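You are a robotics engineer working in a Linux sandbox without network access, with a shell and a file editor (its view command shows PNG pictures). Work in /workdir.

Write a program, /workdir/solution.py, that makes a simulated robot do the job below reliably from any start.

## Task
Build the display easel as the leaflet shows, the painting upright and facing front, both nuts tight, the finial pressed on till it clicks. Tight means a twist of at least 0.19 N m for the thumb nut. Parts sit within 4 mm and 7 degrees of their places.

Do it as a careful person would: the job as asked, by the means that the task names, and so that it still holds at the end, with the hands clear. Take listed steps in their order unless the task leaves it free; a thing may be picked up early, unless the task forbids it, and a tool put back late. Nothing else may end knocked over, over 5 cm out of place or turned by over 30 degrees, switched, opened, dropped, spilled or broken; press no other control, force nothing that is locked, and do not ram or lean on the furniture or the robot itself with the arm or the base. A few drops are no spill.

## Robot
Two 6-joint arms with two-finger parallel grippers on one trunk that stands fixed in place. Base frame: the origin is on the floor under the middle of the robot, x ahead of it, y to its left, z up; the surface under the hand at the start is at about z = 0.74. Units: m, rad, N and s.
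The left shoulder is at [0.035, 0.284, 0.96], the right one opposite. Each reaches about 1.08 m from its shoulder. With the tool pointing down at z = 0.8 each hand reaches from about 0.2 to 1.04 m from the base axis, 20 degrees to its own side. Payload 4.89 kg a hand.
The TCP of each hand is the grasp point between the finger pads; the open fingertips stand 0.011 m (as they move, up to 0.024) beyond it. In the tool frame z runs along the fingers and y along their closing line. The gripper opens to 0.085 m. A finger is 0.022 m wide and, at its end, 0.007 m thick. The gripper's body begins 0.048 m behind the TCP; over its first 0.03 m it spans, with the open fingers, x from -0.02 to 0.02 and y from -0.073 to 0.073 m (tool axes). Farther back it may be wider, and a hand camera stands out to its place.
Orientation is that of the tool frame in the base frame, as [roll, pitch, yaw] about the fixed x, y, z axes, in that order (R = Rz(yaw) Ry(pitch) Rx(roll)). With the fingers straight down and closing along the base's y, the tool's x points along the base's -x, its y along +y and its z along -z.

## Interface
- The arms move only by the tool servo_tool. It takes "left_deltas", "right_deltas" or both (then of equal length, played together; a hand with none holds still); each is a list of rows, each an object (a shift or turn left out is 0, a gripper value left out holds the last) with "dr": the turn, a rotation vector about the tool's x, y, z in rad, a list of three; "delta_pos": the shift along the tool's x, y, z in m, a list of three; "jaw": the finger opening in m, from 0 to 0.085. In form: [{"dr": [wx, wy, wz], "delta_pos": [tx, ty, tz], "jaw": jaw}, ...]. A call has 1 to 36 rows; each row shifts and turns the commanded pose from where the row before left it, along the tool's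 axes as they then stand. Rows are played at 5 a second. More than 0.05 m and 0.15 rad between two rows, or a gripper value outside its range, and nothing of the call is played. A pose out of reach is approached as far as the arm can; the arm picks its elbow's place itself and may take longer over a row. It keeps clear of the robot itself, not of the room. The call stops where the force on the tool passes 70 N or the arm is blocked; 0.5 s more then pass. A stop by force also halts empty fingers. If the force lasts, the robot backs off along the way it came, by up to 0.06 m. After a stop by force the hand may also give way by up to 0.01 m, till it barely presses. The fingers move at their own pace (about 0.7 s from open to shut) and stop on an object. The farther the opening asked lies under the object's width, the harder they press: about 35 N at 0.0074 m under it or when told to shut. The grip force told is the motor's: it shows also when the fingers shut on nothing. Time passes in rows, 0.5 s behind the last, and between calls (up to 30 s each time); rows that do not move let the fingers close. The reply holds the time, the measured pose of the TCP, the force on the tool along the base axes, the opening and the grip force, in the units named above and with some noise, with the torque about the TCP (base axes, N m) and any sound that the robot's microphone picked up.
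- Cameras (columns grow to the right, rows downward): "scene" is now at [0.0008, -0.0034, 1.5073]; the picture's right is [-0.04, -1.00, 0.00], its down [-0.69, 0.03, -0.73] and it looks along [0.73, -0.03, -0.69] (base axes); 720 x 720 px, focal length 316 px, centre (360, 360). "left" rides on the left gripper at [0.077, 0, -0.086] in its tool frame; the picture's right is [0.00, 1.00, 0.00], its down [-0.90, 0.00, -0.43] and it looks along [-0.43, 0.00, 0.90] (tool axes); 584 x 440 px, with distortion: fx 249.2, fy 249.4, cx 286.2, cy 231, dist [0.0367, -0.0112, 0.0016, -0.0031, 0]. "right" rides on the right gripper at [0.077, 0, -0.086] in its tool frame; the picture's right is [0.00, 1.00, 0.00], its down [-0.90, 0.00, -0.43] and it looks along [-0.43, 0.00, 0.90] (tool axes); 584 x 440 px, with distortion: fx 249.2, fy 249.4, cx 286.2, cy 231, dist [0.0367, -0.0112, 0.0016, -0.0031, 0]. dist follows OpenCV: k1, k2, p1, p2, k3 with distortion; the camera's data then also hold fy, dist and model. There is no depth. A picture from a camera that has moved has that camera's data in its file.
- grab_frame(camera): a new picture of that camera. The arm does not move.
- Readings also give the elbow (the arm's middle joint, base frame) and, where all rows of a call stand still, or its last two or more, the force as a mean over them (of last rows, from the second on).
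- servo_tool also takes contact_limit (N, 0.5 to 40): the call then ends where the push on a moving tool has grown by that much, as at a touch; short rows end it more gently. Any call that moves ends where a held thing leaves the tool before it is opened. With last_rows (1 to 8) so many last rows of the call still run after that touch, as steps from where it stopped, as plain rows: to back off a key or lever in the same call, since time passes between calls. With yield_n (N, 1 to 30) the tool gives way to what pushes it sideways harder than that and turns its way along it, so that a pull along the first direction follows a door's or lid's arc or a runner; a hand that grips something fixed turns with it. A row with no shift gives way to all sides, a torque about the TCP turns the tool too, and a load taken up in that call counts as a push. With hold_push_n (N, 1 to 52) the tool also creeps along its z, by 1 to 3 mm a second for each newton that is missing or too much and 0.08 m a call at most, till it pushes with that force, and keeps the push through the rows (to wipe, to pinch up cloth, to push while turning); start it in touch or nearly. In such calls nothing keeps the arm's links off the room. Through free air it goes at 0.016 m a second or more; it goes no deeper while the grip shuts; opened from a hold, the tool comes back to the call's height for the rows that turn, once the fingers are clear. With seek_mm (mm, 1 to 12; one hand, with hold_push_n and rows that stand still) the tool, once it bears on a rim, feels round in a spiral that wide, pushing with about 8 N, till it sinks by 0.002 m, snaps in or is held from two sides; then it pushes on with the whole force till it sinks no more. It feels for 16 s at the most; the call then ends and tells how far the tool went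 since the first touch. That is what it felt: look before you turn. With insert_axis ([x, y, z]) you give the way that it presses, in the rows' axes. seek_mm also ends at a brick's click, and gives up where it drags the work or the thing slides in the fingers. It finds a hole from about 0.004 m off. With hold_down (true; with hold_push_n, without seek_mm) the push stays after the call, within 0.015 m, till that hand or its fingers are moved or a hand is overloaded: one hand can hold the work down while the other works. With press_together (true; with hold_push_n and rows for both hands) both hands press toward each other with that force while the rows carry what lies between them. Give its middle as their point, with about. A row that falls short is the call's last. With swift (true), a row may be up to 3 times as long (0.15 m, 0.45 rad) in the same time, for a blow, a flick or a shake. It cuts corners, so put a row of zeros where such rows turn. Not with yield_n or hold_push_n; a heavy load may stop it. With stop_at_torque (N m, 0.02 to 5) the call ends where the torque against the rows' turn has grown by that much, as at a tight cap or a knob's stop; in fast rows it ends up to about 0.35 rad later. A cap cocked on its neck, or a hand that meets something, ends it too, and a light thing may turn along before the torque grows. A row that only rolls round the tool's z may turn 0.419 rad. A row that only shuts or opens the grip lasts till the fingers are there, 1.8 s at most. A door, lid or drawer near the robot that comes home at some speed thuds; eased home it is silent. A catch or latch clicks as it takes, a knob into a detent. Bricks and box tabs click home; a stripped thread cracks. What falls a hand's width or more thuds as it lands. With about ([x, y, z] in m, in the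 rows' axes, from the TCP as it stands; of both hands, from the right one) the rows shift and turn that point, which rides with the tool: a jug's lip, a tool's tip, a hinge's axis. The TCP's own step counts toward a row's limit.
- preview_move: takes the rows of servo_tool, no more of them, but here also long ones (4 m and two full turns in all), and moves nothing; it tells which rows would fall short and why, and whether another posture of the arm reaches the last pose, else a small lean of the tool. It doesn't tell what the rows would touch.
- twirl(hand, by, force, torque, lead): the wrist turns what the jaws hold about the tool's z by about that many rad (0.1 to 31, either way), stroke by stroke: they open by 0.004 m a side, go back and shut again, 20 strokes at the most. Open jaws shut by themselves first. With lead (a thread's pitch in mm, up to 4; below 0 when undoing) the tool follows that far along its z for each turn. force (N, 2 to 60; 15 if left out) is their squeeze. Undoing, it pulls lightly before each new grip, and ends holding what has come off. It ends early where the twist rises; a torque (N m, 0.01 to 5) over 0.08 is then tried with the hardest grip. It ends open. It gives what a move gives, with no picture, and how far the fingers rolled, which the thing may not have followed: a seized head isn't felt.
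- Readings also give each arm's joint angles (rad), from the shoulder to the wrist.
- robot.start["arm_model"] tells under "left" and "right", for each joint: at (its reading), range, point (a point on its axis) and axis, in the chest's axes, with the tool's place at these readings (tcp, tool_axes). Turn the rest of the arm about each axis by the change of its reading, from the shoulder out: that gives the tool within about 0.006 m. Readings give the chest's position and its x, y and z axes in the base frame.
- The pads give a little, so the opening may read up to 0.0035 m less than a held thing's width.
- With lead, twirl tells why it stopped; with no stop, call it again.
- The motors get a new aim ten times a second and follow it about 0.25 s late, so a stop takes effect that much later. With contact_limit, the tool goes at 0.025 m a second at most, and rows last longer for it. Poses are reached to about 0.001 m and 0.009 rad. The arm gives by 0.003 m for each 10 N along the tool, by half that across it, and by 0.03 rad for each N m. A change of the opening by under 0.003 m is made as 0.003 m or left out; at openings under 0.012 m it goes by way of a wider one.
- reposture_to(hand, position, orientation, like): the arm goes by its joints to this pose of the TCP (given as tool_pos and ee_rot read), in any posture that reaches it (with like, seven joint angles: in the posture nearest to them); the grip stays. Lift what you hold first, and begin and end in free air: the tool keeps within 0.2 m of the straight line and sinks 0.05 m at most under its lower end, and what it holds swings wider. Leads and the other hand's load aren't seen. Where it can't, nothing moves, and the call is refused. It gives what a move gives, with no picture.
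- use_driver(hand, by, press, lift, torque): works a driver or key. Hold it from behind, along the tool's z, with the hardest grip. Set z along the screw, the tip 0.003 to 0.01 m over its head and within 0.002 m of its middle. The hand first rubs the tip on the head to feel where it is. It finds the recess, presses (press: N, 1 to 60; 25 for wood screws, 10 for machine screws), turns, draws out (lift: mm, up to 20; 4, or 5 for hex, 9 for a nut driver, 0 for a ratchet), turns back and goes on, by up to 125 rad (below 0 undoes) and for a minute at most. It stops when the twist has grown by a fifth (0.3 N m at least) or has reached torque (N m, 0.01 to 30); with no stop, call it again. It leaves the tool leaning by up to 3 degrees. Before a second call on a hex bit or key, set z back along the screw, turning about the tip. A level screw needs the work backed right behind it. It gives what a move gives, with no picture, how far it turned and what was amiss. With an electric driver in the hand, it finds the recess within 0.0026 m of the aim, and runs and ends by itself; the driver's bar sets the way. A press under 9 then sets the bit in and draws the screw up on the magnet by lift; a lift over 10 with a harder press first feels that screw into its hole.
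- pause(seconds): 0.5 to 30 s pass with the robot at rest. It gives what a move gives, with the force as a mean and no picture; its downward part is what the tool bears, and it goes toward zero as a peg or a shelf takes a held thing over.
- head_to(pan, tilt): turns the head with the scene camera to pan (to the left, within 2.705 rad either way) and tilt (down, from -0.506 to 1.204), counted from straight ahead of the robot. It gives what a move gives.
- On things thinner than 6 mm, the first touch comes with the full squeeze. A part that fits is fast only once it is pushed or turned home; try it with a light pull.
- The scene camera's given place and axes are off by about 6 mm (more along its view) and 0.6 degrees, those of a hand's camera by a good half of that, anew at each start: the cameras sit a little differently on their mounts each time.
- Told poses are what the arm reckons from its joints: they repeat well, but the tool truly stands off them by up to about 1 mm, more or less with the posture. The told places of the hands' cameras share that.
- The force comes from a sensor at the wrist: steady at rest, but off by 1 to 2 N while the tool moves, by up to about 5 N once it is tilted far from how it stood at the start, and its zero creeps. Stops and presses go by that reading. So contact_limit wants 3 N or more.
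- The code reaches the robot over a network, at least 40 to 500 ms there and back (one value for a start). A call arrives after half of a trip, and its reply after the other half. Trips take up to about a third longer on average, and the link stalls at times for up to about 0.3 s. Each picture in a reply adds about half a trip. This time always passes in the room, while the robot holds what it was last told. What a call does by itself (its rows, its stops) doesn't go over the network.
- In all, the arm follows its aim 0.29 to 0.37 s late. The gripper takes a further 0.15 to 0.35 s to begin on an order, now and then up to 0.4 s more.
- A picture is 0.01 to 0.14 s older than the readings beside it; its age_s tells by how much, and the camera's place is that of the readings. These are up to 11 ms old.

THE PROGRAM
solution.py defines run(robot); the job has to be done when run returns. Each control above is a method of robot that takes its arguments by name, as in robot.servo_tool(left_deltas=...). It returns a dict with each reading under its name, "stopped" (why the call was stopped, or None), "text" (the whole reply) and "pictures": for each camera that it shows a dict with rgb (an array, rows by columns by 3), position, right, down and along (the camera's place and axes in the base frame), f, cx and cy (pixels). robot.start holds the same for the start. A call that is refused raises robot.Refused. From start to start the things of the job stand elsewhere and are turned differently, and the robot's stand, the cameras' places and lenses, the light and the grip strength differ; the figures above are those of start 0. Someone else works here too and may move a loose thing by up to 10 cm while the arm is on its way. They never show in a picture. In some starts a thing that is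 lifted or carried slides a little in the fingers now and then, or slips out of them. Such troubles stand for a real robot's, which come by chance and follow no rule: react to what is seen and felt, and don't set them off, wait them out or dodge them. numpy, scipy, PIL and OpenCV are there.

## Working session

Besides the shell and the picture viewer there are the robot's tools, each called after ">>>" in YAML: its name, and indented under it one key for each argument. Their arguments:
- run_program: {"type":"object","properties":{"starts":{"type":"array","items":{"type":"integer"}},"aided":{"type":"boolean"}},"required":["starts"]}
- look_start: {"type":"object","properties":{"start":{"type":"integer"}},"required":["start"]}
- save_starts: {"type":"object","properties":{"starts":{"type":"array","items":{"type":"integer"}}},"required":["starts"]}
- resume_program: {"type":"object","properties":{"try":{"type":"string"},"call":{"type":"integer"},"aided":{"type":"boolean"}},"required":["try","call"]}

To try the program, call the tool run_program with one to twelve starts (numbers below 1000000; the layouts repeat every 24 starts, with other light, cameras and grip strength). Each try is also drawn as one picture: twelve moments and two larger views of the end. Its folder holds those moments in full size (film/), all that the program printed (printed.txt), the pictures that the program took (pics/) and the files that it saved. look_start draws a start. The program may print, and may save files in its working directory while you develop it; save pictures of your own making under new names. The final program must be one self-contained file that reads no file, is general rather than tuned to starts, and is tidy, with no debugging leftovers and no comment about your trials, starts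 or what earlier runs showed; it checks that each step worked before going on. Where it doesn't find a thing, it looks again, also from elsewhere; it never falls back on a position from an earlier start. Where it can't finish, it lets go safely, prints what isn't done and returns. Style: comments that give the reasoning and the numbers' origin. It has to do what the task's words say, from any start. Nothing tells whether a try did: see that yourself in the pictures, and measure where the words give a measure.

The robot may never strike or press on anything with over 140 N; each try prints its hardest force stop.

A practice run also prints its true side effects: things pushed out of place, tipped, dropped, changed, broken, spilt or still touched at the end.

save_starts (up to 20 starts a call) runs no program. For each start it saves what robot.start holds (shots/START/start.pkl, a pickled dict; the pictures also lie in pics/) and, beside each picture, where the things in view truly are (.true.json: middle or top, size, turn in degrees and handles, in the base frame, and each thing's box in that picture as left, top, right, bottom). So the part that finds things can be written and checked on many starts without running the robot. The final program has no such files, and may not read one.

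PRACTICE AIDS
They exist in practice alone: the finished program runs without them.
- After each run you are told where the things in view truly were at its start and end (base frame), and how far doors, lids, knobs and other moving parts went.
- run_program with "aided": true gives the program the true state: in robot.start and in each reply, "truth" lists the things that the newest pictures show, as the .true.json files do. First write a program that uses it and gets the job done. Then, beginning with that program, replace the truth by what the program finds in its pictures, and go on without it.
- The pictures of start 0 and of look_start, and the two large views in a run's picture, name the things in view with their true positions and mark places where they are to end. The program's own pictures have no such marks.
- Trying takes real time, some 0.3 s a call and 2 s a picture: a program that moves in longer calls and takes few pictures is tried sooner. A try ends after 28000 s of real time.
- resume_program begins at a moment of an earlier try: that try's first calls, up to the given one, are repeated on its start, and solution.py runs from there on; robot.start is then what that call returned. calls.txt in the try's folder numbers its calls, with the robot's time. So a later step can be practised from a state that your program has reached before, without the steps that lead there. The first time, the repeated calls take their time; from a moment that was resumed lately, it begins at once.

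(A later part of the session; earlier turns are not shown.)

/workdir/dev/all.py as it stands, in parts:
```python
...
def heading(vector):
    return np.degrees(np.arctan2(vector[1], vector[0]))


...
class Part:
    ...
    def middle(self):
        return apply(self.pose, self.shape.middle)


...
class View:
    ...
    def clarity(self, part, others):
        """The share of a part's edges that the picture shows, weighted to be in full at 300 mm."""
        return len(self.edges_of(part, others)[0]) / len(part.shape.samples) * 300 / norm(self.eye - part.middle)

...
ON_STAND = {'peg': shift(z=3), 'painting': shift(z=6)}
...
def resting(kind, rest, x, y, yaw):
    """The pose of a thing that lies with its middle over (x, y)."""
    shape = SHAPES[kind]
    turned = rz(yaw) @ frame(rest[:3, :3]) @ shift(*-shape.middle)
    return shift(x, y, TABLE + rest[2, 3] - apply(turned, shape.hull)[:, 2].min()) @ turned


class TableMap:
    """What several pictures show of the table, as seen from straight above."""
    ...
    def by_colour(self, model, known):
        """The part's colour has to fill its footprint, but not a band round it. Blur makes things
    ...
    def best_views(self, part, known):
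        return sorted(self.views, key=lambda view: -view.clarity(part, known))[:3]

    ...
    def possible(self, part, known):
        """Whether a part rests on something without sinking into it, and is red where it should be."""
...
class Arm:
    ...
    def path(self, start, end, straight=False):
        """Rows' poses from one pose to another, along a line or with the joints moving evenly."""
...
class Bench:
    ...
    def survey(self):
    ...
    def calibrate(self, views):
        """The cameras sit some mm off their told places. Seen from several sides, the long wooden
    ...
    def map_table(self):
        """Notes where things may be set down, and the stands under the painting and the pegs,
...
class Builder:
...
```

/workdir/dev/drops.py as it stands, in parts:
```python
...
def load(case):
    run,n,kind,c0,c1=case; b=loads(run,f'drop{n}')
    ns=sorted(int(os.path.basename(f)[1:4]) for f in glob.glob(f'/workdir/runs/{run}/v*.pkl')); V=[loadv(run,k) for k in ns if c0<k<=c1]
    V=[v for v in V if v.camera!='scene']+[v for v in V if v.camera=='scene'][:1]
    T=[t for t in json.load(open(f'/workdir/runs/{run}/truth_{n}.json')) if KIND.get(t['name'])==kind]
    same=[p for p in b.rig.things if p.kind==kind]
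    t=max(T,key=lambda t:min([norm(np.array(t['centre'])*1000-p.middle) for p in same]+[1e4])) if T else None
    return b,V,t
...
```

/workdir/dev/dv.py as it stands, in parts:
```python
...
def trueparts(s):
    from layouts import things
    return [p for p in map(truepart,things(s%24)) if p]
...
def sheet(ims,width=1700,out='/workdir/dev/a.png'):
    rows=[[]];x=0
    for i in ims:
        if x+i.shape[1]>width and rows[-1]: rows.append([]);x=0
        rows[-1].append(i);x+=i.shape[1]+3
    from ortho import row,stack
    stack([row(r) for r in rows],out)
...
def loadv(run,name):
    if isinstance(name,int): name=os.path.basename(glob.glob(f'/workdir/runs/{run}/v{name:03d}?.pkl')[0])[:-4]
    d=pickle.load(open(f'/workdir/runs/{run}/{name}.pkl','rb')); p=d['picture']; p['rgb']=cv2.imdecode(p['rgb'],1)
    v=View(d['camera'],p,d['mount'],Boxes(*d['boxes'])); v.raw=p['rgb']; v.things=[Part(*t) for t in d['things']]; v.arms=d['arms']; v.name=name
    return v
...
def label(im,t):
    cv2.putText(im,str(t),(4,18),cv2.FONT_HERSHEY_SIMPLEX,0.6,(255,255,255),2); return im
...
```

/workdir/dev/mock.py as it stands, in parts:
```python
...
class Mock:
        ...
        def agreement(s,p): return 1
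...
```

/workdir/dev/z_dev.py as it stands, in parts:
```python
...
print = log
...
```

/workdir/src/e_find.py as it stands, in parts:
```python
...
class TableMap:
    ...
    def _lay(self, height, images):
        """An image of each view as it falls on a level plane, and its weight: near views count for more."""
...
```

```bash
cd /workdir; ls dev shots; cat dev/z_dev.py; cat dev/mock.py; cat dev/ed.py
```

```text
dev:
__pycache__
all.py
b.png
cfg.py
drops.py
dv.py
ed.py
fails
fit005.pkl
kin0.py
layouts.png
layouts.py
lib0.py
mc.py
mc1.txt
mk.sh
mock.py
mont.py
mt.py
o1.txt
o2.txt
ortho.py
prof.out
t.py
t1.py
t2.py
t3.py
t4.py
t5.py
t6.py
t7.py
t8.py
x_drop.py
z_dev.py

shots:
0
1
10
11
12
13
14
15
16
17
18
19
2
20
21
22
23
3
4
5
6
7
8
9


# ======================= DEV HOOKS =======================
import json, pickle, os, sys, time, functools
np.set_printoptions(precision=1, suppress=True, linewidth=200)
CFG = {}
exec(CFG_TEXT, CFG)
class Stop(Exception): pass
class Counting:
    def __init__(s, robot, n): s.r, s.n, s.last, s.t, s.truth, s.start, s.Refused, s.reply = robot, n, n, robot.start['time_s'], robot.start.get('truth'), robot.start, robot.Refused, robot.start
    def __getattr__(s, name):
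        f = getattr(s.r, name)
        def call(**k):
            s.n += 1; r = f(**k)
            if 'left_tool_pos' in r and name == 'servo_tool' and 'deltas' in str(list(k)) and [x for v in k.values() if isinstance(v, list) for x in v if abs(x.get('dr', [0, 0, 0])[2] - 0.0175) < 1e-4 and len(v) == 3]: log(' twist', r['left_ft_torque'], r['right_ft_torque'])
            if 'left_tool_pos' in r: s.last = s.n; s.t = r['time_s']; s.reply = r
            if r.get('truth'): s.truth = r['truth']
            snd = [l for l in r['text'].split('\n') if 'sound' in l.lower() or 'heard' in l.lower()]
            if snd: log('SOUND', snd)
            if name not in ('servo_tool', 'grab_frame', 'pause'): log(name, {a: b for a, b in r.items() if not a.startswith(('left_', 'right_', 'chest', 'head', 'text', 'truth', 'pictures', 'time')) and 'joints allow' not in a})
            elif r.get('stopped') and 'as was asked' not in r['stopped']: log('STOP', r['stopped'][:110])
            return r
        return call
R = None
_print = print; LOG = open('log.txt', 'w')
def log(*a):
    _print(f'[{R.n}]', *a, flush=True, file=LOG)
    if CFG.get('ECHO') or a[0].startswith(('FINAL', 'Trouble', 'Not done', 'end')): _print(f'[{R.n}]', *a, flush=True)
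print = log
KIND={'easel base':'base','easel upright':'upright','easel mast':'mast','ledge peg':'peg','easel ledge':'ledge','lighthouse painting':'painting','canvas clamp':'clamp','easel top rail':'rail','thumb nut':'nut','mast finial':'finial'}
def terr(p):
    c = [t for t in R.truth or [] if KIND.get(t['name']) == p.kind]
    if not c: return ''
    t = min(c, key=lambda t: norm(np.array(t['centre']) * 1000 - p.middle))
    return f"e{np.round(p.middle - np.array(t['centre']) * 1000).astype(int).tolist()}".replace(' ', '')
_view = Rig.view
def view(self, camera, picture=None):
    picture = picture or self.robot.grab_frame(camera=camera)['pictures'][camera]
    v = _view(self, camera, picture); v.n = R.n; v.raw = np.asarray(picture['rgb'])
    pickle.dump(dict(camera=camera, picture={k: (cv2.imencode('.png', v.raw)[1] if k == 'rgb' else x) for k, x in picture.items()}, mount=self.mounts[camera], boxes=(v.robot_boxes.poses, v.robot_boxes.halves),
        things=[(t.kind, t.pose) for t in self.things], arms=[(a.pose, a.opening, a.part and self.things.index(a.part)) for a in self.arms]), open(f'v{R.n:03d}{camera[0]}.pkl', 'wb'))
    return v
Rig.view = view
_measure = Builder.measure
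def measure(self, views, arm=None, *a, **k):
    before = arm and arm.in_hand; b0 = self.base.pose
    fit = _measure(self, views, arm, *a, **k)
    pickle.dump(dict(views=[(f'v{v.n:03d}{v.camera[0]}', v.pose) for v in views], things=[(t.kind, t.pose) for t in self.rig.things], held=arm and self.rig.things.index(arm.part)), open(f'm{R.n:03d}.pkl', 'wb'))
    if CFG.get('VERBOSE', 1):
        p = arm.part if arm else list(self.built.values())[-1] if self.built else self.base
        log(' meas', p.kind, f'{fit.agreement(p):.2f}', terr(p), 'hand', difference(before, arm.in_hand) if arm else '', 'base', difference(b0, self.base.pose)[[0, 1, 5]], f'{fit.agreement(self.base):.2f}')
    return fit
Builder.measure = measure
_push = Builder.push
def push(self, arm, goal, *a, **k):
    f0 = arm.force; r = _push(self, arm, goal, *a, **k)
    if CFG.get('VERBOSE', 1): log(' push', f'short {r:.1f}', 'dF', arm.force - f0)
    return r
Builder.push = push
_pick = Bench.pick
def pick(self, part, grasp):
    T = grasp.tool(part.pose); p0 = part.middle
    log('pick', part.kind, grasp.arm.side, [h is grasp.hold for h in HOLDS[part.kind]].index(True), p0.round(), 'z', T[:3, 2], f'lean {grasp.lean}' if grasp.lean else '', f't={R.t:.0f}')
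    _pick(self, part, grasp)
    if CFG.get('VERBOSE', 1): log(' held', f'{grasp.arm.opening:.1f}')
Bench.pick = pick
_still = Bench.still_there
def still_there(self, part, view, reach):
    t = Part(part.kind, part.pose); a = Fit([view], [t], [lying(t, reach)], [x for x in self.rig.things if x is not part]).agreement(t); d = t.middle - part.middle
    r = _still(self, part, view, reach)
    if not r or CFG.get('VERBOSE', 1) > 1 or a < 0.5 or view.filled(t) < 0.95 and part.kind != 'painting': log(' look', r, f'{a:.2f} fill {view.filled(t):.2f}', d)
    return r
Bench.still_there = still_there
_steady = Rig.steady_force
def steady_force(self, arm):
    r = _steady(self, arm); log(' steady', r); return r
Rig.steady_force = steady_force
_check = Builder.check
def check(self, step, views):
    try: return _check(self, step, views)
    finally:
        if step.name in self.built:
            p = self.built[step.name]; log(' check', step.name, difference(self.base.pose @ step.seat, p.pose), 'fill', np.round([v.filled(p) for v in views], 2).tolist())
Builder.check = check
def final(b):
    R.grab_frame(camera='scene')
    T = [t for t in R.truth or [] if t['name'] in KIND]
    json.dump(R.truth, open('truth_end.json', 'w'))
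    B = [t for t in T if t['name'] == 'easel base']
    if not B: return
    P = shift(*np.array(B[0]['centre'][:2]) * 1000, TABLE) @ rz(B[0]['yaw']); out = []
    for st in STEPS:
        m = apply(st.seat, SHAPES[st.kind].middle); c = [(apply(inv(P), np.array(t['centre']) * 1000) - m, t) for t in T if KIND[t['name']] == st.kind]
        if c and st.name in b.built:
            d, t = min(c, key=lambda c: norm(c[0]))
            out.append(f"{st.name}{d.round().astype(int).tolist()}t{t['tilt']:.0f}".replace(' ', '') + ('' if st.kind in ROUND_KINDS else f"y{(t['yaw'] - B[0]['yaw'] + 90) % 180 - 90:.0f}"))
    log('FINAL', ' '.join(out))
def save(b, name):
    T = b.rig.things
    pickle.dump(dict(call=R.last, things=[(t.kind, t.pose) for t in T], loose=[T.index(p) for p in b.bench.loose], built={k: T.index(p) for k, p in b.built.items()}, base=b.base and T.index(b.base),
        site=b.site, free=b.bench.free, mounts=b.rig.mounts, extra={k: v for k, v in vars(b).items() if k not in ('rig', 'bench', 'base', 'site', 'built')}), open(f's_{name}.pkl', 'wb'))
    log('== done', name, 'call', R.last, f't={R.t:.0f}')
def load(b, d):
    T = b.rig.things = [Part(*t) for t in d['things']]
    b.bench.loose = [T[i] for i in d['loose']]; b.built = {k: T[i] for k, i in d['built'].items()}
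    b.base = None if d['base'] is None else T[d['base']]; b.site = d['site']; b.bench.free = d['free']; b.rig.mounts = d['mounts']; vars(b).update(d.get('extra', {}))
_attempt = Builder.attempt
SKIP = [None]; BB = []
def attempt(self, action, *a):
    name = (a[0].name if a else action.__name__).replace(' ', '')
    if SKIP[0]:
        if SKIP[0] == name: SKIP[0] = None
        return
    _attempt(self, action, *a)
    if name == 'survey' and R.start.get('truth'):
        log('survey', [(p.kind, terr(p)) for p in self.bench.loose if terr(p) and max(map(abs, eval(terr(p)[1:]))) > 2])
    save(self, name)
    if name == CFG.get('STOP'): log({st.name: difference(self.base.pose @ st.seat, self.built[st.name].pose).round(1).tolist() for st in STEPS if st.name in self.built})
    if name == CFG.get('STOP'): raise Stop
Builder.attempt = attempt
_init = Builder.__init__
def init(self, robot):
    _init(self, robot); BB.append(self)
    if CFG.get('RESUME'):
        load(self, pickle.load(open('/workdir/runs/%s/s_%s.pkl' % CFG['RESUME'], 'rb'))); SKIP[0] = CFG['RESUME'][1]
Builder.__init__ = init
ATTEMPTS = CFG.get('ATTEMPTS', ATTEMPTS)
if CFG.get('PATCH'): exec(CFG['PATCH'])
DROP = [None]
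_play = Rig.play
def play(self, arm, poses, opening=None, **o):
    if DROP[0] is not None and arm.part and len(poses) > 8 and not o:
        k = min(DROP[0], len(poses) - 5); DROP[0] = None; part = arm.part; poses = poses[:k + 4][:36]
        steps = [difference(a, b) for a, b in zip([arm.pose, *poses], poses)]
        rows = [{'delta_pos': (st[:3] / 1000).tolist(), 'dr': np.radians(st[3:]).tolist()} for st in steps]
        rows[max(0, k - 1)]['jaw'] = min(85, arm.opening + 9) / 1000
        at = poses[k + 1] @ arm.in_hand
        self.read(self.robot.servo_tool(**{f'{arm.side}_deltas': rows})); arm.part = None
        log('FORCED DROP', part.kind, 'row', k, 'at', apply(at, part.shape.middle).round())
        raise Astray(part)
    return _play(self, arm, poses, opening, **o)
Rig.play = play
if CFG.get('EXTRA'): exec(open('/workdir/dev/' + CFG['EXTRA']).read())
_run = run
def run(robot):
    global R
    R = Counting(robot, pickle.load(open('/workdir/runs/%s/s_%s.pkl' % CFG['RESUME'], 'rb'))['call'] if CFG.get('RESUME') else 0)
    t = time.process_time()
    try: _run(R)
    except Stop: pass
    if R.start.get('truth'): final(BB[0])
    log(f'end t={R.t:.0f} cpu={time.process_time() - t:.0f}')
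from dv import *
import warnings; warnings.filterwarnings("ignore")
class Mock:
    class Refused(Exception): pass
    def __init__(s,seed):
        s.start=pickle.load(open(f'/workdir/shots/{seed}/start.pkl','rb')); s.P={h:rpose(s.start,h) for h in('left','right')}; s.w={'left':85.,'right':85.}; s.t=0; s.width=0
    def reply(s):
        r={'stopped':None}
        for h in s.P:
            r[h+'_tool_pos']=s.P[h][:3,3]/1000; r[h+'_ee_rot']=Rotation.from_matrix(s.P[h][:3,:3]).as_euler('xyz'); r[h+'_grip_width']=s.w[h]/1000; r[h+'_wrist_force']=r[h+'_mean force']=r[h+'_ft_torque']=np.zeros(3)
        return r
    def servo_tool(s,left_deltas=(),right_deltas=(),**k):
        for h,rows in(('left',left_deltas),('right',right_deltas)):
            for r in rows:
                d=np.r_[np.array(r.get('delta_pos',[0,0,0]))*1000,np.degrees(r.get('dr',[0,0,0]))]
                assert norm(d[:3])<=50 and norm(d[3:])<=8.59,d
                s.P[h]=s.P[h]@twist(d); s.t+=0.2
                if 'jaw' in r: s.w[h]=r['jaw']*1000 or s.width
        s.t+=0.7
        return s.reply()
    def pause(s,**k): return s.reply()
    def twirl(s,**k): return s.reply()
def true_scene(seed):
    P=[p for p in trueparts(seed) if p.kind not in('holder','rest')]
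    pa=[p for p in P if p.kind=='painting'][0]; pg=[p for p in P if p.kind=='peg']; m=(pg[0].pose+pg[1].pose)/2
    for p in P:
        if p.kind not in STANDS: p.pose[2,3]+=TABLE-p.boxes.corners()[...,2].min()
    F=[Part('holder',shift(*pa.pose[:2,3],740)@rz(heading(pa.pose[:,0]))),Part('rest',shift(*(m@shift(y=-22))[:2,3],740)@rz(heading(m[:,0])))]
    return P,F
def main(seed):
  if 1:
    t=time.time(); R=Mock(seed); b=Builder(R); P,F=true_scene(seed); b.rig.things=P+F; b.bench.loose=list(P); b.bench.free=(GRID_X>600)&(abs(GRID_Y)<600)
    log=[]
    class FF:
        def agreement(s,p): return 1
    b.rig.view=lambda c,picture=None: 1; b.bench.still_there=lambda p,v,r: True; import dv; dv.Fit=lambda *a,**k: FF(); b.measure=lambda *a,**k: FF()
    pick=b.bench.pick
    def pk(part,g):
        R.width=g.hold.width; T=g.tool(part.pose); tilt=np.degrees(np.arcsin(T[2,0]*-1))
        log.append(f"{part.kind[:3]}{'' if b.base else '*'}:{g.arm.side[0]}{[h is g.hold for h in HOLDS[part.kind]].index(True)},{heading(T[:,1])-90:.0f},{tilt:.0f}"+(f',l{g.lean}' if g.lean else '')); pick(part,g)
    b.bench.pick=pk
    pin=b.put_in_nut; b.put_in_nut=lambda st,arm: (b.rig.park(b.rig.other(arm)),True)[1]; b.tighten=b.press_home=b.check=b.bench.right_way_round=lambda *a: True
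    aim=b.rig.aim
    def am(arm,pt,az,el,*a):
        v=aim(arm,pt,az,el,*a); c=apply(arm.pose,CAMERA_IN_TOOL[:3,3]); d=pt-c; e=(heading(d)-az,np.degrees(np.arcsin(-d[2]/norm(d)))-el,norm(d)-200)
        if v is None: log.append('NOAIM')
        elif abs(e[0])+abs(e[1])+e[2]/3>25: log.append('(%.0f,%.0f,%.0f)'%e)
        return v
    b.rig.aim=am
    try:
        list(b.bench.look_round(b.rig.arms,LOOKOUTS[:3]))
        b.place_base(); b.rig.park(*b.rig.arms); b.fetch_outliers()
        for st in STEPS:
            if st.kind=='finial': b.snug_pegs()
            b.install(st)
    except Trouble as e: log.append('!!!! '+str(e))
    print(seed,b.site[:2,3],' '.join(log),f'sim {R.t:.0f} cpu {time.time()-t:.0f}',flush=True)
    return b
if __name__=='__main__':
  for seed in map(int,sys.argv[1:]): main(seed)
def edit(p, *pairs):
    s=open(p).read()
    for a,b in pairs:
        if isinstance(a,tuple):
            i=s.index(a[0]); j=s.index(a[1],i) if a[1] else len(s); s=s[:i]+b+s[j:]
        else:
            assert s.count(a)==1,(p,a,s.count(a)); s=s.replace(a,b)
    open(p,'w').write(s)
```

```bash
cd /workdir; cat dev/dv.py; cat dev/drops.py; ls runs/024_start10 | head -30
```

```text
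import sys,glob,pickle,time,os
sys.path.insert(0,'/workdir/dev')
if os.path.exists('/workdir/dev/a.png'): os.remove('/workdir/dev/a.png')
_src=''.join(open(_f).read() for _f in sorted(glob.glob('/workdir/src/[a-y]_*.py'))); open('/workdir/dev/all.py','w').write(_src)
exec(compile(_src,'/workdir/dev/all.py','exec'))
np.set_printoptions(precision=2, suppress=True, linewidth=200)
def rpose(r,h): return frame(Rotation.from_euler('xyz',r[h+'_ee_rot']).as_matrix(),np.array(r[h+'_tool_pos'])*1000)
def oldview(run,name,mounts=None):
    f=glob.glob(f'/workdir/runs/{run}/snap_{name}_*.pkl')[0]; cam=f[:-4].split('_')[-1]
    d=pickle.load(open(f,'rb')); r=d['reply']; B=Boxes()
    if 'left_tool_pos' in r:
        for h in('left','right'): B=B+(finger_boxes(r[h+'_grip_width']*1000)+HAND_BODY).moved(rpose(r,h))
    v=View(cam,d,np.eye(4) if mounts is None else mounts[cam],B); v.reply=r; v.raw=d['rgb']; v.name=name
    return v
KIND={'easel base':'base','easel upright':'upright','easel mast':'mast','ledge peg':'peg','easel ledge':'ledge','lighthouse painting':'painting','canvas clamp':'clamp','easel top rail':'rail','thumb nut':'nut','mast finial':'finial'}
def truepart(t):
    k=KIND.get(t['name']) or ('holder' if t['size'][:2]==[0.1,0.06] else 'rest' if t['size'][:2]==[0.09,0.032] else None)
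    if k is None: return None
    R=rz(t['yaw'])
    if k in('upright','mast') and t['tilt']>45: R=R@rx(-90)
    M=shift(*np.array(t['centre'])*1000)@R@shift(*-SHAPES[k].middle)
    if k=='rest': M[2,3]=740
    return Part(k,M)
def trueparts(s):
    from layouts import things
    return [p for p in map(truepart,things(s%24)) if p]
def overlay(v,parts,sc=3,crop=None,others=(),gain=1.0,flip=True):
    im=v.raw if hasattr(v,'raw') else v.rgb
    im=cv2.resize(np.clip(np.asarray(im,float)[:,:,::-1]*gain,0,255).astype(np.uint8),None,fx=sc,fy=sc,interpolation=cv2.INTER_CUBIC)
    allp=[]
    for p in parts:
        P,W=v.edges_of(p,list(parts)+list(others))
        if len(P)==0: continue
        for a in v.project(P):
            cv2.circle(im,tuple(np.rint(((a+0.5)*sc-0.5)*8).astype(int).tolist()),8,(0,255,0),-1,cv2.LINE_AA,3); allp.append(a)
    if crop is not None:
        if np.isscalar(crop): a=np.array(allp); crop=[*(a.min(0)-crop),*(a.max(0)+crop)] if len(a) else [0,0,999,999]
        x0,y0,x1,y1=[max(0,int(c*sc)) for c in crop]; im=im[y0:y1,x0:x1]
    if flip and v.camera!='scene': im=im[::-1,::-1]
    return np.ascontiguousarray(im)
def around(v,point,w,h=None):
    c=v.project(np.array(point,float)); h=h or w; return [c[0]-w,c[1]-h,c[0]+w,c[1]+h]
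def sheet(ims,width=1700,out='/workdir/dev/a.png'):
    rows=[[]];x=0
    for i in ims:
        if x+i.shape[1]>width and rows[-1]: rows.append([]);x=0
        rows[-1].append(i);x+=i.shape[1]+3
    from ortho import row,stack
    stack([row(r) for r in rows],out)
def err(a,b):
    d=difference(a.pose@shift(*a.shape.middle),b.pose@shift(*b.shape.middle)); return np.r_[b.middle-a.middle,a.pose[:3,:3]@d[3:]]
def why(rig,arm,pose,opening,things):
    j=solve_joints(arm.side,pose)
    if joint_margin(j)<0: return f'reach {j}'
    out=[]
    for nm,B in (('fing',finger_boxes(opening).moved(pose)),('body',HAND_BODY.moved(pose)),('link',link_boxes(arm.side,j))):
        g=[(B.gap(t.boxes),t.kind) for t in things]+[(B.gap(TABLE_BOX),'table')]
        out.append('%s %.0f %s'%(nm,*min(g)))
    return f'm{joint_margin(j):.0f} '+', '.join(out)
def top(things,arms=(),out='/workdir/dev/a.png'):
    im=np.full((800,1500,3),255,np.uint8)
    def dr(B,c):
        for C in B.corners(): cv2.polylines(im,[cv2.convexHull(np.rint(np.c_[750-C[:,1],1250-C[:,0]]).astype(np.int32))],True,c,1)
    for t in things: dr(t.boxes,(0,0,0))
    for B in arms: dr(B,(0,0,255))
    cv2.imwrite(out,im)
def loadv(run,name):
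    if isinstance(name,int): name=os.path.basename(glob.glob(f'/workdir/runs/{run}/v{name:03d}?.pkl')[0])[:-4]
    d=pickle.load(open(f'/workdir/runs/{run}/{name}.pkl','rb')); p=d['picture']; p['rgb']=cv2.imdecode(p['rgb'],1)
    v=View(d['camera'],p,d['mount'],Boxes(*d['boxes'])); v.raw=p['rgb']; v.things=[Part(*t) for t in d['things']]; v.arms=d['arms']; v.name=name
    return v
def loadm(run,n):
    d=pickle.load(open(f'/workdir/runs/{run}/m{n:03d}.pkl','rb')); T=[Part(*t) for t in d['things']]; V=[]
    for name,pose in d['views']:
        v=loadv(run,name); v.pose=pose; V.append(v)
    return V,T,(T[d['held']] if d['held'] is not None else None)
def label(im,t):
    cv2.putText(im,str(t),(4,18),cv2.FONT_HERSHEY_SIMPLEX,0.6,(255,255,255),2); return im
def showm(run,ns,sc=1.0,w=None,gain=1.0,width=1760,pt=None):
    ims=[]
    for n in ns:
        V,T,H=loadm(run,n)
        for v in V: ims.append(label(overlay(v,T,sc,None if w is None else around(v,H.pose[:3,3] if pt is None else pt,w),gain=gain),f'{n} {v.name}'))
    sheet(ims,width)
def showv(run,ns,sc=1.0,w=None,gain=1.0,width=1760,pt=None,ov=False):
    ims=[]
    for n in ns:
        v=loadv(run,n); ims.append(label(overlay(v,v.things if ov else [],sc,None if w is None else around(v,pt,w),gain=gain),v.name))
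    sheet(ims,width)
def loads(run,name):
    from mock import Mock
    d=pickle.load(open(f'/workdir/runs/{run}/s_{name}.pkl','rb')); b=Builder(Mock(0))
    T = b.rig.things = [Part(*t) for t in d['things']]
    b.bench.loose = [T[i] for i in d['loose']]; b.built = {k: T[i] for k, i in d['built'].items()}
    b.base = None if d['base'] is None else T[d['base']]; b.site = d['site']; b.bench.free = d['free']; b.rig.mounts = d['mounts']
    for a in b.rig.arms: a.pose=a.home
    return b
def report(b):
    for st in STEPS:
        if st.name in b.built: print(st.name,difference(b.base.pose@st.seat,b.built[st.name].pose))
def loadstate(run,name,view=None):
    """checkpoint, with things and arms as in a later view"""
    b=loads(run,name)
    if view is not None:
        v=loadv(run,view); T=b.rig.things
        for t in v.things:
            c=min([u for u in T if u.kind==t.kind and not getattr(u,'_s',0)],key=lambda u:norm(u.middle-t.middle)); c.pose=t.pose; c._s=1
        for a,(P,o,h) in zip(b.rig.arms,v.arms): a.pose=P; a.opening=o; b.rig.robot.P[a.side]=P
    return b
def explain(b,p,n=6):
    from collections import Counter
    gs=list(grasps_at(b.rig.arms,p.kind,p.pose)); ar=b.rig.obstacles([p]); ok=[g for g in gs if has_room(g,p.kind,g.picking(p.pose),ar)]
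    print(p.kind,p.middle,'heading',heading(p.pose[:,0]).round(),'reach',len(gs),'room',len(ok))
    T=[t for t in b.rig.things if t is not p]
    for g in sorted(gs,key=lambda g:-min(g.arm.clearance(t,g.hold.opening,ar) for t in g.picking(p.pose)))[:n]:
        print('  ',g.arm.side,[h is g.hold for h in HOLDS[p.kind]].index(True),g.tool(p.pose)[:3,2],[why(b.rig,g.arm,t,g.hold.opening,T) for t in g.picking(p.pose)[:2]])
    return ok
from dv import *
import json,re,warnings; warnings.filterwarnings("ignore")
def cases(runs):
    for run in runs:
        L=open(f'/workdir/runs/{run}/log.txt').read().split('\n'); kind=None
        for i,l in enumerate(L):
            m=re.search(r'FORCED DROP (\w+)',l)
            if m: kind=m[1]
            m=re.search(r'\[(\d+)\] == done drop(\d+)',l)
            if m and kind:
                end=next(int(re.match(r'\[(\d+)',x)[1]) for x in L[i+1:] if 'found' in x or 'FAILED' in x)
                yield run,int(m[2]),kind,int(m[1]),end; kind=None
def load(case):
    run,n,kind,c0,c1=case; b=loads(run,f'drop{n}')
    ns=sorted(int(os.path.basename(f)[1:4]) for f in glob.glob(f'/workdir/runs/{run}/v*.pkl')); V=[loadv(run,k) for k in ns if c0<k<=c1]
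    V=[v for v in V if v.camera!='scene']+[v for v in V if v.camera=='scene'][:1]
    T=[t for t in json.load(open(f'/workdir/runs/{run}/truth_{n}.json')) if KIND.get(t['name'])==kind]
    same=[p for p in b.rig.things if p.kind==kind]
    t=max(T,key=lambda t:min([norm(np.array(t['centre'])*1000-p.middle) for p in same]+[1e4])) if T else None
    return b,V,t
ALL=list(cases([os.path.basename(r) for r in sorted(glob.glob('/workdir/runs/025_*'))]))
def get(run,n): return [c for c in ALL if c[0].endswith(str(run)) and c[1]==n][0]
def tilt_of(p): return np.degrees(np.arccos(p.pose[2,1 if p.kind in('peg','painting') else 2]))
if __name__=='__main__':
  sel=[get(*map(int,a.split('/'))) for a in sys.argv[3:]] or ALL
  for case in sel[int(sys.argv[1])::int(sys.argv[2])]:
    b,V,t=load(case); t0=time.time(); kind=case[2]
    tm=TableMap(V,[x for x in b.rig.things if x.middle[2]>TABLE+40]); p=tm.find(kind,b.rig.things,True)
    s=f"{case[0][-2:]}/{case[1]} {kind} v{len(V)} "+(f"z{t['centre'][2]*1000-740:.0f} t{t['tilt']}" if t else 'unseen')
    if p:
        e=p.middle-np.array(t['centre'])*1000 if t else p.middle
        a=tm.agreement(p,b.rig.things)
        s+=f" -> e{e.round().astype(int).tolist()} t{tilt_of(p):.0f} a{a:.2f}"+(' BAD' if norm(e)>3.5 else '')
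    else: s+=' -> NONE'
    print(s,f'{time.time()-t0:.0f}s',flush=True)
calls.txt
film
film.png
log.txt
m105.pkl
m111.pkl
m117.pkl
m122.pkl
m140.pkl
m146.pkl
m151.pkl
m182.pkl
m188.pkl
m194.pkl
m199.pkl
m214.pkl
m220.pkl
m226.pkl
m232.pkl
m238.pkl
m246.pkl
m262.pkl
m268.pkl
m274.pkl
m280.pkl
m286.pkl
m294.pkl
m312.pkl
m318.pkl
m322.pkl
```

```bash
cd /workdir/dev; export OMP_NUM_THREADS=1 OPENBLAS_NUM_THREADS=1; cat > sv.py <<'E'
from dv import *
from mock import Mock
import warnings; warnings.filterwarnings("ignore")
runs=[os.path.basename(r) for r in sorted(glob.glob('/workdir/runs/02[34]_*'))] if len(sys.argv)<4 else sys.argv[3:]
for run in runs[int(sys.argv[1])::int(sys.argv[2])]:
    seed=int(run.split('start')[1])%24
    end=pickle.load(open(f'/workdir/runs/{run}/s_survey.pkl','rb'))['call']
    V=[loadv(run,os.path.basename(f)[:-4]) for f in sorted(glob.glob(f'/workdir/runs/{run}/v*.pkl')) if int(os.path.basename(f)[1:4])<=end][:9]
    b=Builder(Mock(seed)); t=time.time()
    b.rig.view=lambda c,p=None: [v for v in V[:3] if v.camera==c][0]
    b.bench.look_round=lambda *a: V[3:]
    b.bench.survey(); T=trueparts(seed); out=[]; tm=TableMap(b.bench.first_views)
    for p in b.bench.loose:
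        e=min((p.middle-q.middle for q in T if q.kind==p.kind),key=norm)
        a=tm.agreement(Part(p.kind,p.pose),[x for x in b.rig.things if x is not p])
        if norm(e)>2.5 or a<0.52: out.append(f'{p.kind}{e.round().astype(int).tolist()}a{a:.2f}')
    b.bench.map_table() if not b.bench.missing else 0
    print(run,len(V),'missing',b.bench.missing,'leaflet',any(p.kind=='leaflet' for p in b.rig.things),out,f'{time.time()-t:.0f}s',flush=True)
E
(python sv.py 0 2 > o1.txt 2>&1 & python sv.py 1 2 > o2.txt 2>&1; wait); cat o1.txt o2.txt
```

```text
023_start0 9 missing [] leaflet True ['finial[0, 0, 0]a0.49'] 41s
023_start2 9 missing [] leaflet True [] 43s
023_start5 9 missing ['painting'] leaflet True ['peg[-1, -2, 1]a0.47', 'peg[0, -2, 0]a0.45'] 46s
023_start7 9 missing [] leaflet True [] 40s
024_start0 9 missing [] leaflet True ['finial[0, 0, 0]a0.49'] 44s
024_start10 9 missing [] leaflet True ['finial[-1, -1, 0]a0.47'] 44s
024_start12 9 missing [] leaflet True [] 41s
024_start7 9 missing [] leaflet True [] 35s
023_start1 9 missing [] leaflet True ['clamp[1, 0, 0]a0.49'] 36s
023_start3 9 missing [] leaflet True [] 37s
023_start6 9 missing [] leaflet True ['peg[1, 0, 0]a0.49', 'peg[0, 0, 0]a0.44'] 46s
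023_start8 9 missing ['painting'] leaflet True [] 39s
024_start1 9 missing [] leaflet True ['clamp[1, 0, 0]a0.45'] 40s
024_start11 9 missing [] leaflet True [] 41s
024_start13 9 missing [] leaflet True [] 35s
024_start9 9 missing [] leaflet True [] 38s
```

```bash
cd /workdir/dev; export OMP_NUM_THREADS=1 OPENBLAS_NUM_THREADS=1; grep -n "def survey" -A28 ../src_024/h_table.py; cat > t.py <<'E'
from dv import *
from mock import Mock
import warnings; warnings.filterwarnings("ignore")
for run in sys.argv[1:]:
    seed=int(run.split('start')[1])%24
    end=pickle.load(open(f'/workdir/runs/{run}/s_survey.pkl','rb'))['call']
    V=[loadv(run,os.path.basename(f)[:-4]) for f in sorted(glob.glob(f'/workdir/runs/{run}/v*.pkl')) if int(os.path.basename(f)[1:4])<=end][:9]
    b=Builder(Mock(seed)); t=time.time()
    b.rig.view=lambda c,p=None: [v for v in V[:3] if v.camera==c][0]
    b.bench.look_round=lambda *a: V[3:]
    b.bench.survey(); T=trueparts(seed); tm=TableMap(b.bench.first_views)
    tp=[q for q in T if q.kind=='painting'][0]; K=[x for x in b.rig.things if x.kind!='painting']
    print('true',tp.middle,tm.agreement(Part('painting',tp.pose),K),tm.possible(tp,K),[v.clarity(tp,K) for v in tm.best_views(tp,K)])
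    for sc,pose in itertools.islice(tm.by_colour(Part('painting',resting('painting',ON_STAND['painting'],0,0,0)),K),5):
        p=Part('painting',pose); a=tm.agreement(p,K,4); print(sc,p.middle,a,tm.possible(p,K))
E
python t.py 023_start5 > o1.txt & python t.py 023_start8 > o2.txt; wait; cat o1.txt o2.txt
```

```text
36:    def survey(self):
37-        rig = self.rig
38-        views = [rig.view(camera, picture) for camera, picture in rig.robot.start['pictures'].items()]
39-        views += self.look_round(rig.arms, LOOKOUTS[:3])
40-        self.calibrate(views)
41-        missing = self.identify(views, WOODEN + SMALL)
42-        if missing:
43-            views += [*self.look_round(rig.arms, LOOKOUTS[3:]), rig.view('scene')]
44-            missing = self.identify(views, missing, tumbled=True)
45-        if missing:
46-            raise Trouble('not found: ' + ', '.join(missing))
47-        self.add_stands(views)
48-        bare = TableMap(views).bare | covered(self.loose, margin=15)
49-        self.free = cv2.morphologyEx(bare.astype(np.uint8), cv2.MORPH_CLOSE, np.ones((7, 7), np.uint8)) > 0
50-
51-    def calibrate(self, views):
52-        """The cameras sit some mm off their told places. Seen from several sides, the long wooden
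53-        parts tell by how much."""
54-        table, parts = TableMap(views), []
55-        for kind in WOODEN:
56-            parts += filter(None, [table.find(kind, parts)])
57-        groups = {camera: [view for view in views if view.camera == camera] for camera in self.rig.mounts}
58-        before = {camera: group[0].pose for camera, group in groups.items()}
59-        mounts = [Freedom(group, np.array((2.5, 2.5, 4, 0.3, 0.3, 0.3)) * (2 if camera == 'scene' else 1))
60-                  for camera, group in groups.items()]
61-        Fit(views, parts, mounts + [lying(part, 2) for part in parts])
62-        for camera, group in groups.items():
63-            self.rig.mounts[camera] = inv(before[camera]) @ group[0].pose
64-
true [1031. -341.  797.] 0.5816143227424986 True [np.float64(0.24216080470641643), np.float64(0.22615300247405348), np.float64(0.21172026589688325)]
0.47954044 [1275.88 -352.25  796.64] 0.03664445625022948 True
0.4795051 [1275.88 -352.25  796.64] 0.036644453859582954 True
0.4584689 [1053.53 -298.54  796.63] 0.21216708599373094 True
0.45846078 [1053.53 -298.57  796.62] 0.2145092708448286 True
0.4421229 [1074.93   -4.91  796.68] 0.11078385725029914 True
true [1037. -277.  797.] 0.602008797009864 True [np.float64(0.5244072328829984), np.float64(0.4188629413157356), np.float64(0.09977277568440623)]
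0.6189036 [1031.91 -259.93  797.  ] 0.07886199175438312 True
0.61887497 [1032.12 -260.52  796.99] 0.08027563076933489 True
0.5040174 [1320.     49.    796.65] 0.0 True
0.5038199 [1320.     49.    796.65] 0.0 True
0.47186586 [1069.75  202.09  796.68] 0.11815756358911274 True
```

```bash
cd /workdir/dev; export OMP_NUM_THREADS=1 OPENBLAS_NUM_THREADS=1; sed -n 20,140p ../src_024/e_find.py; cat > t.py <<'E'
from dv import *
from mock import Mock
import warnings; warnings.filterwarnings("ignore")
ims=[]
for run in sys.argv[1:]:
    seed=int(run.split('start')[1])%24
    end=pickle.load(open(f'/workdir/runs/{run}/s_survey.pkl','rb'))['call']
    V=[loadv(run,os.path.basename(f)[:-4]) for f in sorted(glob.glob(f'/workdir/runs/{run}/v*.pkl')) if int(os.path.basename(f)[1:4])<=end][:9]
    b=Builder(Mock(seed)); b.bench.calibrate(V); tm=TableMap(V); tp=[q for q in trueparts(seed) if q.kind=='painting'][0]
    i,j=int((tp.middle[0]-480)/3),int((tp.middle[1]+800)/3)
    for h in (847,848,840):
        L=[(im,w[...,None]) for im,w in tm._lay(h,tm.colours)]; im=sum(a*w for a,w in L)/(sum(w for _,w in L)+1e-6)
        c=(im[i-45:i+45,j-45:j+45,2]*255).astype(np.uint8); ims.append(label(cv2.cvtColor(cv2.resize(c,None,fx=3,fy=3),cv2.COLOR_GRAY2BGR),h))
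    L=[(im,w[...,None]) for im,w in tm._lay(847,[v.rgb for v in V])]; im=sum(a*w for a,w in L)/(sum(w for _,w in L)+1e-6)
    ims.append(cv2.resize(im[i-45:i+45,j-45:j+45,::-1].astype(np.uint8),None,fx=3,fy=3))
sheet(ims,1150)
E
python t.py 023_start5 023_start8 024_start9
```

```text
def resting(kind, rest, x, y, yaw):
    """The pose of a thing that lies with its middle over (x, y)."""
    shape = SHAPES[kind]
    turned = rz(yaw) @ frame(rest[:3, :3]) @ shift(*-shape.middle)
    return shift(x, y, TABLE + rest[2, 3] - shape.boxes.moved(turned).corners()[..., 2].min()) @ turned


class TableMap:
    """What several pictures show of the table, as seen from straight above."""

    def __init__(self, views, tall=()):
        self.views, self.layers = views, {}
        self.tall = sum((part.boxes for part in tall), Boxes())
        self.colours = [self._colours(view) for view in views]
        tabletop = [np.where(weight > 0, 1 - colours[..., 0], 0) for colours, weight in self._lay(TABLE)]
        self.bare = np.max(tabletop, 0) > 0.8       # some picture shows the bare table there
        wide = cv2.erode(self.bare.astype(np.uint8), np.ones((9, 9), np.uint8))
        self.on_table = cv2.fillConvexPoly(np.zeros_like(wide), cv2.convexHull(cv2.findNonZero(wide)), 1) > 0

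    def _colours(self, view):
        """Warm, red and pale, each from 0 to 1, against the table's own colour in this picture."""
        red, green, blue = np.moveaxis(np.log(view.rgb + 10), -1, 0)
        warmth, light = red - blue, np.minimum(red, blue)
        pixels = view.project(np.stack([GRID_X, GRID_Y, np.full_like(GRID_X, TABLE)], -1)[40:190:4, 80:-80:4])
        column, row = pixels[view.covers(pixels)].astype(int).T
        table_warmth = np.percentile(warmth[row, column], 25)
        table = warmth[row, column] < table_warmth + 0.1
        table_light = np.percentile(light[row, column][table], 80)
        return np.clip(np.stack([(warmth - table_warmth - 0.15) / 0.25, (red - green - 0.65) / 0.3,
                                 (light - table_light - 0.15) / 0.3], -1), 0, 1).astype(np.float32)

    def _lay(self, height):
        points = np.stack([GRID_X, GRID_Y, np.full_like(GRID_X, height)], -1)
        for view, colours in zip(self.views, self.colours):
            pixels = view.project(points)
            seen = view.covers(pixels)
            seen[seen] = ~(view.robot_boxes + self.tall).hide(view.eye, points[seen], grow=3)
            yield view.sample(pixels, colours), seen * (norm(points - view.eye, axis=2) / 300) ** -3

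    def layer(self, colour, height):
        """One colour at one height; nearer pictures count for more."""
        height = 8 * round(height / 8)
        if height not in self.layers:
            colours, weights = map(np.array, zip(*self._lay(height)))
            self.layers[height] = (colours * weights[..., None]).sum(0) / (weights.sum(0)[..., None] + 1e-6)
        warm, red, pale = np.moveaxis(self.layers[height].astype(np.float32), -1, 0)
        return {'warm': warm * (1 - red), 'red': red, 'pale': pale}[colour]

    def matches(self, kind, rest, known):
        """Poses at which the colour fills the footprint but not a band round it, best first."""
        model = Part(kind, resting(kind, rest, 0, 0, 0))
        corners = model.boxes.corners()
        height = corners[..., 2].max() if kind == 'painting' else model.middle[2] + 3
        taken = covered([part for part in known if part.kind != STAND_OF.get(kind)], margin=4)
        # Squaring damps the side faces, which only some of the pictures show.
        layer = np.where(taken, 0, self.layer(COLOURS.get(kind, 'warm'), height) ** 2)
        radius = int(norm(corners[..., :2], axis=-1).max() / CELL) + 4
        template = footprint_template(model, radius)
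        spins = kind in ROUND_KINDS and abs(rest[2, 2]) > 0.9
        yaws = np.arange(0, 1 if spins else 360, 5 if radius > 25 else 10)
        scores = np.array([cv2.filter2D(layer, -1, cv2.warpAffine(
            template, cv2.getRotationMatrix2D((radius, radius), float(yaw), 1), template.shape)) for yaw in yaws])
        scores[:, taken | ~self.on_table] = 0
        while True:
            turn, row, column = np.unravel_index(scores.argmax(), scores.shape)
            x, y, score = GRID_X[row, column], GRID_Y[row, column], scores[turn, row, column]
            if score < 0.2:
                return
            yield score, resting(kind, rest, x, y, yaws[turn])
            alike = np.abs((yaws - yaws[turn] + 180) % 360 - 180) < 50
            scores[alike[:, None, None] & (np.hypot(GRID_X - x, GRID_Y - y) < 15 + radius * CELL / 2)] = 0

    def best_views(self, part, known):
        return sorted(self.views, key=lambda view: -len(view.edges_of(part, known)[0])
                      / norm(view.eye - part.middle))[:3]

    def find(self, kind, known, tumbled=False):
        """The most likely thing of a kind besides the known ones, or None."""
        best, best_merit = None, 0
        for rest in RESTS.get(kind, FLAT)[:None if tumbled else 1]:
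            for score, pose in itertools.islice(self.matches(kind, rest, known), 12):
                if score + 1.6 < best_merit:
                    break
                part = Part(kind, pose)
                merit = score + 2 * Fit(self.best_views(part, known), [part], [lying(part)], known).agreement(part)
                if merit > best_merit:
                    best, best_merit = part, merit
        return best

    def find_leaflet(self, known):
        """The leaflet leans back from the long bright strip that its lower edge makes."""
        for _, pose in self.matches('leaflet edge', np.eye(4), known):
            if pose[0, 1] > 0.7:        # it faces the robot
                return Part('leaflet', pose @ shift(y=-15))
        return None


def footprint_template(model, radius):
    """Weights over the grid's cells: the footprint, less a band round it. Blur makes things look
    about 2 mm larger on each side."""
    count = int(CELL) * (2 * radius + 1)
    places = np.moveaxis(np.mgrid[:count, :count], 0, -1) - (count - 1) / 2
    heights = model.boxes.corners()[..., 2]
    outside = np.ones((count, count), np.uint8)
    for z, solid in itertools.product(np.linspace(heights.min(), heights.max(), 7)[1:-1], model.shape.solids):
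        outside[solid.contains(apply(inv(model.pose), np.insert(places, 2, z, -1)))] = 0
    distance = cv2.distanceTransform(outside, cv2.DIST_L2, 3)
    inner, band = distance <= 2, (distance > 3) & (distance < 9)
    template = (inner / inner.sum() - band / band.sum()) * CELL ** 2
    return cv2.resize(template.astype(np.float32), (2 * radius + 1,) * 2, interpolation=cv2.INTER_AREA)


def covered(parts, margin=0):
    """The cells of the grid that lie under some parts."""
    mask = np.zeros(GRID_X.shape, np.uint8)
    for part in parts:
        for corners in Boxes(part.boxes.poses, part.boxes.halves + margin).corners():
            cells = (corners[:, 1::-1] - (GRID_Y[0, 0], GRID_X[0, 0])) / CELL
            cv2.fillConvexPoly(mask, cv2.convexHull(np.rint(cells).astype(np.int32)), 1)
    return mask > 0
```

View /workdir/dev/a.png

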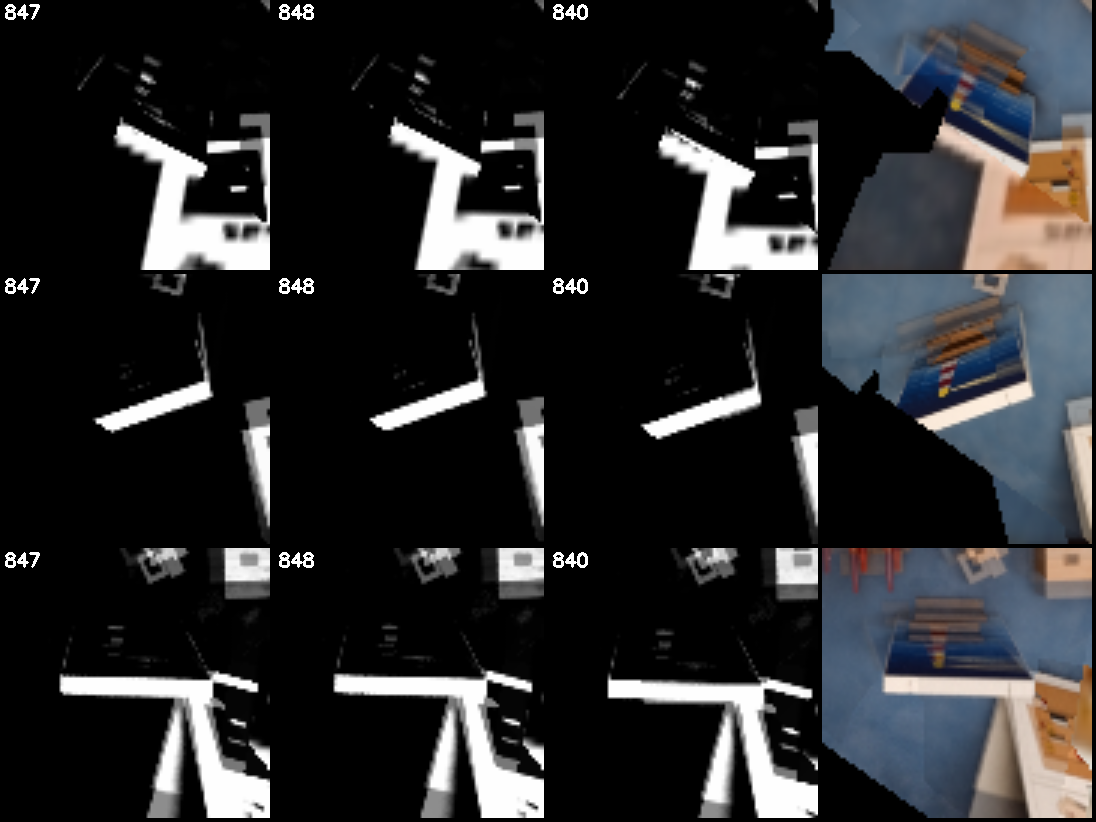

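```bash
cd /workdir/runs; for r in 023_start5 023_start8 024_start9; do grep -m1 "done survey" $r/log.txt; ls $r/v0[0-3]*.pkl | head -20 | xargs -n1 basename | tr '\n' ' '; echo; done; cd ../dev; cat > t.py <<'E'
from dv import *
from layouts import things
for s in range(24):
    P=trueparts(s); p=[q for q in P if q.kind=='painting'][0]
    print(s,p.middle[:2].round(),round(heading(p.pose[:,0])), 'maxX',max((q.middle[0].round(),q.kind) for q in P if q.kind not in('painting','holder')),'Y',min(q.middle[1].round() for q in P),max(q.middle[1].round() for q in P))
for r in ('023_start5','024_start9'):
  for f in sorted(glob.glob(f'/workdir/runs/{r}/v*.pkl'))[3:9]:
    v=loadv(r,os.path.basename(f)[:-4]); a=v.arms[0 if v.camera=='left' else 1][0]; print(r,v.camera,a[:3,3].round(),a[:3,2])
E
python t.py
```

```text
[14] == done survey call 14 t=32
v000l.pkl v000r.pkl v000s.pkl v002l.pkl v004l.pkl v006l.pkl v009r.pkl v011r.pkl v013r.pkl v016l.pkl v018l.pkl v021l.pkl v029r.pkl v031r.pkl v034r.pkl 
[29] == done survey call 28 t=90
v000l.pkl v000r.pkl v000s.pkl v002l.pkl v004l.pkl v006l.pkl v009r.pkl v011r.pkl v013r.pkl v016l.pkl v018l.pkl v020l.pkl v023r.pkl v025r.pkl v027r.pkl v029s.pkl v031l.pkl v033l.pkl v036l.pkl 
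[14] == done survey call 14 t=32
v000l.pkl v000r.pkl v000s.pkl v002l.pkl v004l.pkl v006l.pkl v009r.pkl v011r.pkl v013r.pkl v016r.pkl v018r.pkl v021r.pkl v030l.pkl v032l.pkl v035l.pkl 
0 [ 971. -204.] -83 maxX (np.float64(1026.0), 'finial') Y -393.0 382.0
1 [1027. -189.] -111 maxX (np.float64(1030.0), 'clamp') Y -355.0 470.0
2 [ 974. -331.] -64 maxX (np.float64(969.0), 'peg') Y -558.0 324.0
3 [1003. -290.] -83 maxX (np.float64(971.0), 'finial') Y -505.0 395.0
4 [ 968. -265.] -80 maxX (np.float64(973.0), 'finial') Y -463.0 356.0
5 [1031. -341.] -117 maxX (np.float64(905.0), 'mast') Y -479.0 319.0
6 [ 965. -238.] -77 maxX (np.float64(990.0), 'finial') Y -416.0 355.0
7 [1023. -122.] -83 maxX (np.float64(1033.0), 'finial') Y -381.0 473.0
8 [1037. -277.] -70 maxX (np.float64(922.0), 'clamp') Y -400.0 424.0
9 [ 974. -206.] -92 maxX (np.float64(888.0), 'upright') Y -354.0 462.0
10 [1038. -216.] -96 maxX (np.float64(1052.0), 'finial') Y -340.0 423.0
11 [1042. -279.] -62 maxX (np.float64(987.0), 'peg') Y -457.0 359.0
12 [ 995. -278.] -73 maxX (np.float64(1003.0), 'finial') Y -370.0 453.0
13 [ 943. -238.] -92 maxX (np.float64(1004.0), 'clamp') Y -391.0 359.0
14 [ 969. -207.] -83 maxX (np.float64(1053.0), 'finial') Y -313.0 515.0
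15 [1011. -232.] -91 maxX (np.float64(953.0), 'finial') Y -387.0 395.0
16 [ 985. -303.] -75 maxX (np.float64(1014.0), 'ledge') Y -448.0 392.0
17 [ 985. -240.] -79 maxX (np.float64(977.0), 'nut') Y -470.0 343.0
18 [1004. -281.] -65 maxX (np.float64(971.0), 'clamp') Y -338.0 375.0
19 [ 942. -318.] -74 maxX (np.float64(889.0), 'peg') Y -493.0 306.0
20 [1092. -260.] -92 maxX (np.float64(1049.0), 'nut') Y -368.0 419.0
21 [1060. -285.] -84 maxX (np.float64(942.0), 'finial') Y -374.0 410.0
22 [1010. -403.] -70 maxX (np.float64(956.0), 'clamp') Y -409.0 325.0
23 [1083. -245.] -120 maxX (np.float64(970.0), 'finial') Y -391.0 366.0
023_start5 left [ 800.  360. 1039.] [-0.14  0.   -0.99]
023_start5 left [ 841.  180. 1000.] [-0.  0. -1.]
023_start5 left [831. 290. 980.] [ 0.07  0.05 -1.  ]
023_start5 right [ 800. -360. 1040.] [-0.14  0.   -0.99]
023_start5 right [ 841. -180. 1000.] [ 0. -0. -1.]
023_start5 right [ 830. -290.  980.] [ 0.06 -0.06 -1.  ]
024_start9 left [ 800.  360. 1040.] [-0.14  0.01 -0.99]
024_start9 left [ 840.  179. 1001.] [-0. -0. -1.]
024_start9 left [830. 290. 980.] [ 0.07  0.05 -1.  ]
024_start9 right [ 800. -360. 1040.] [-0.14 -0.   -0.99]
024_start9 right [ 840. -180. 1000.] [-0.  0. -1.]
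024_start9 right [ 830. -290.  979.] [ 0.07 -0.06 -1.  ]
```

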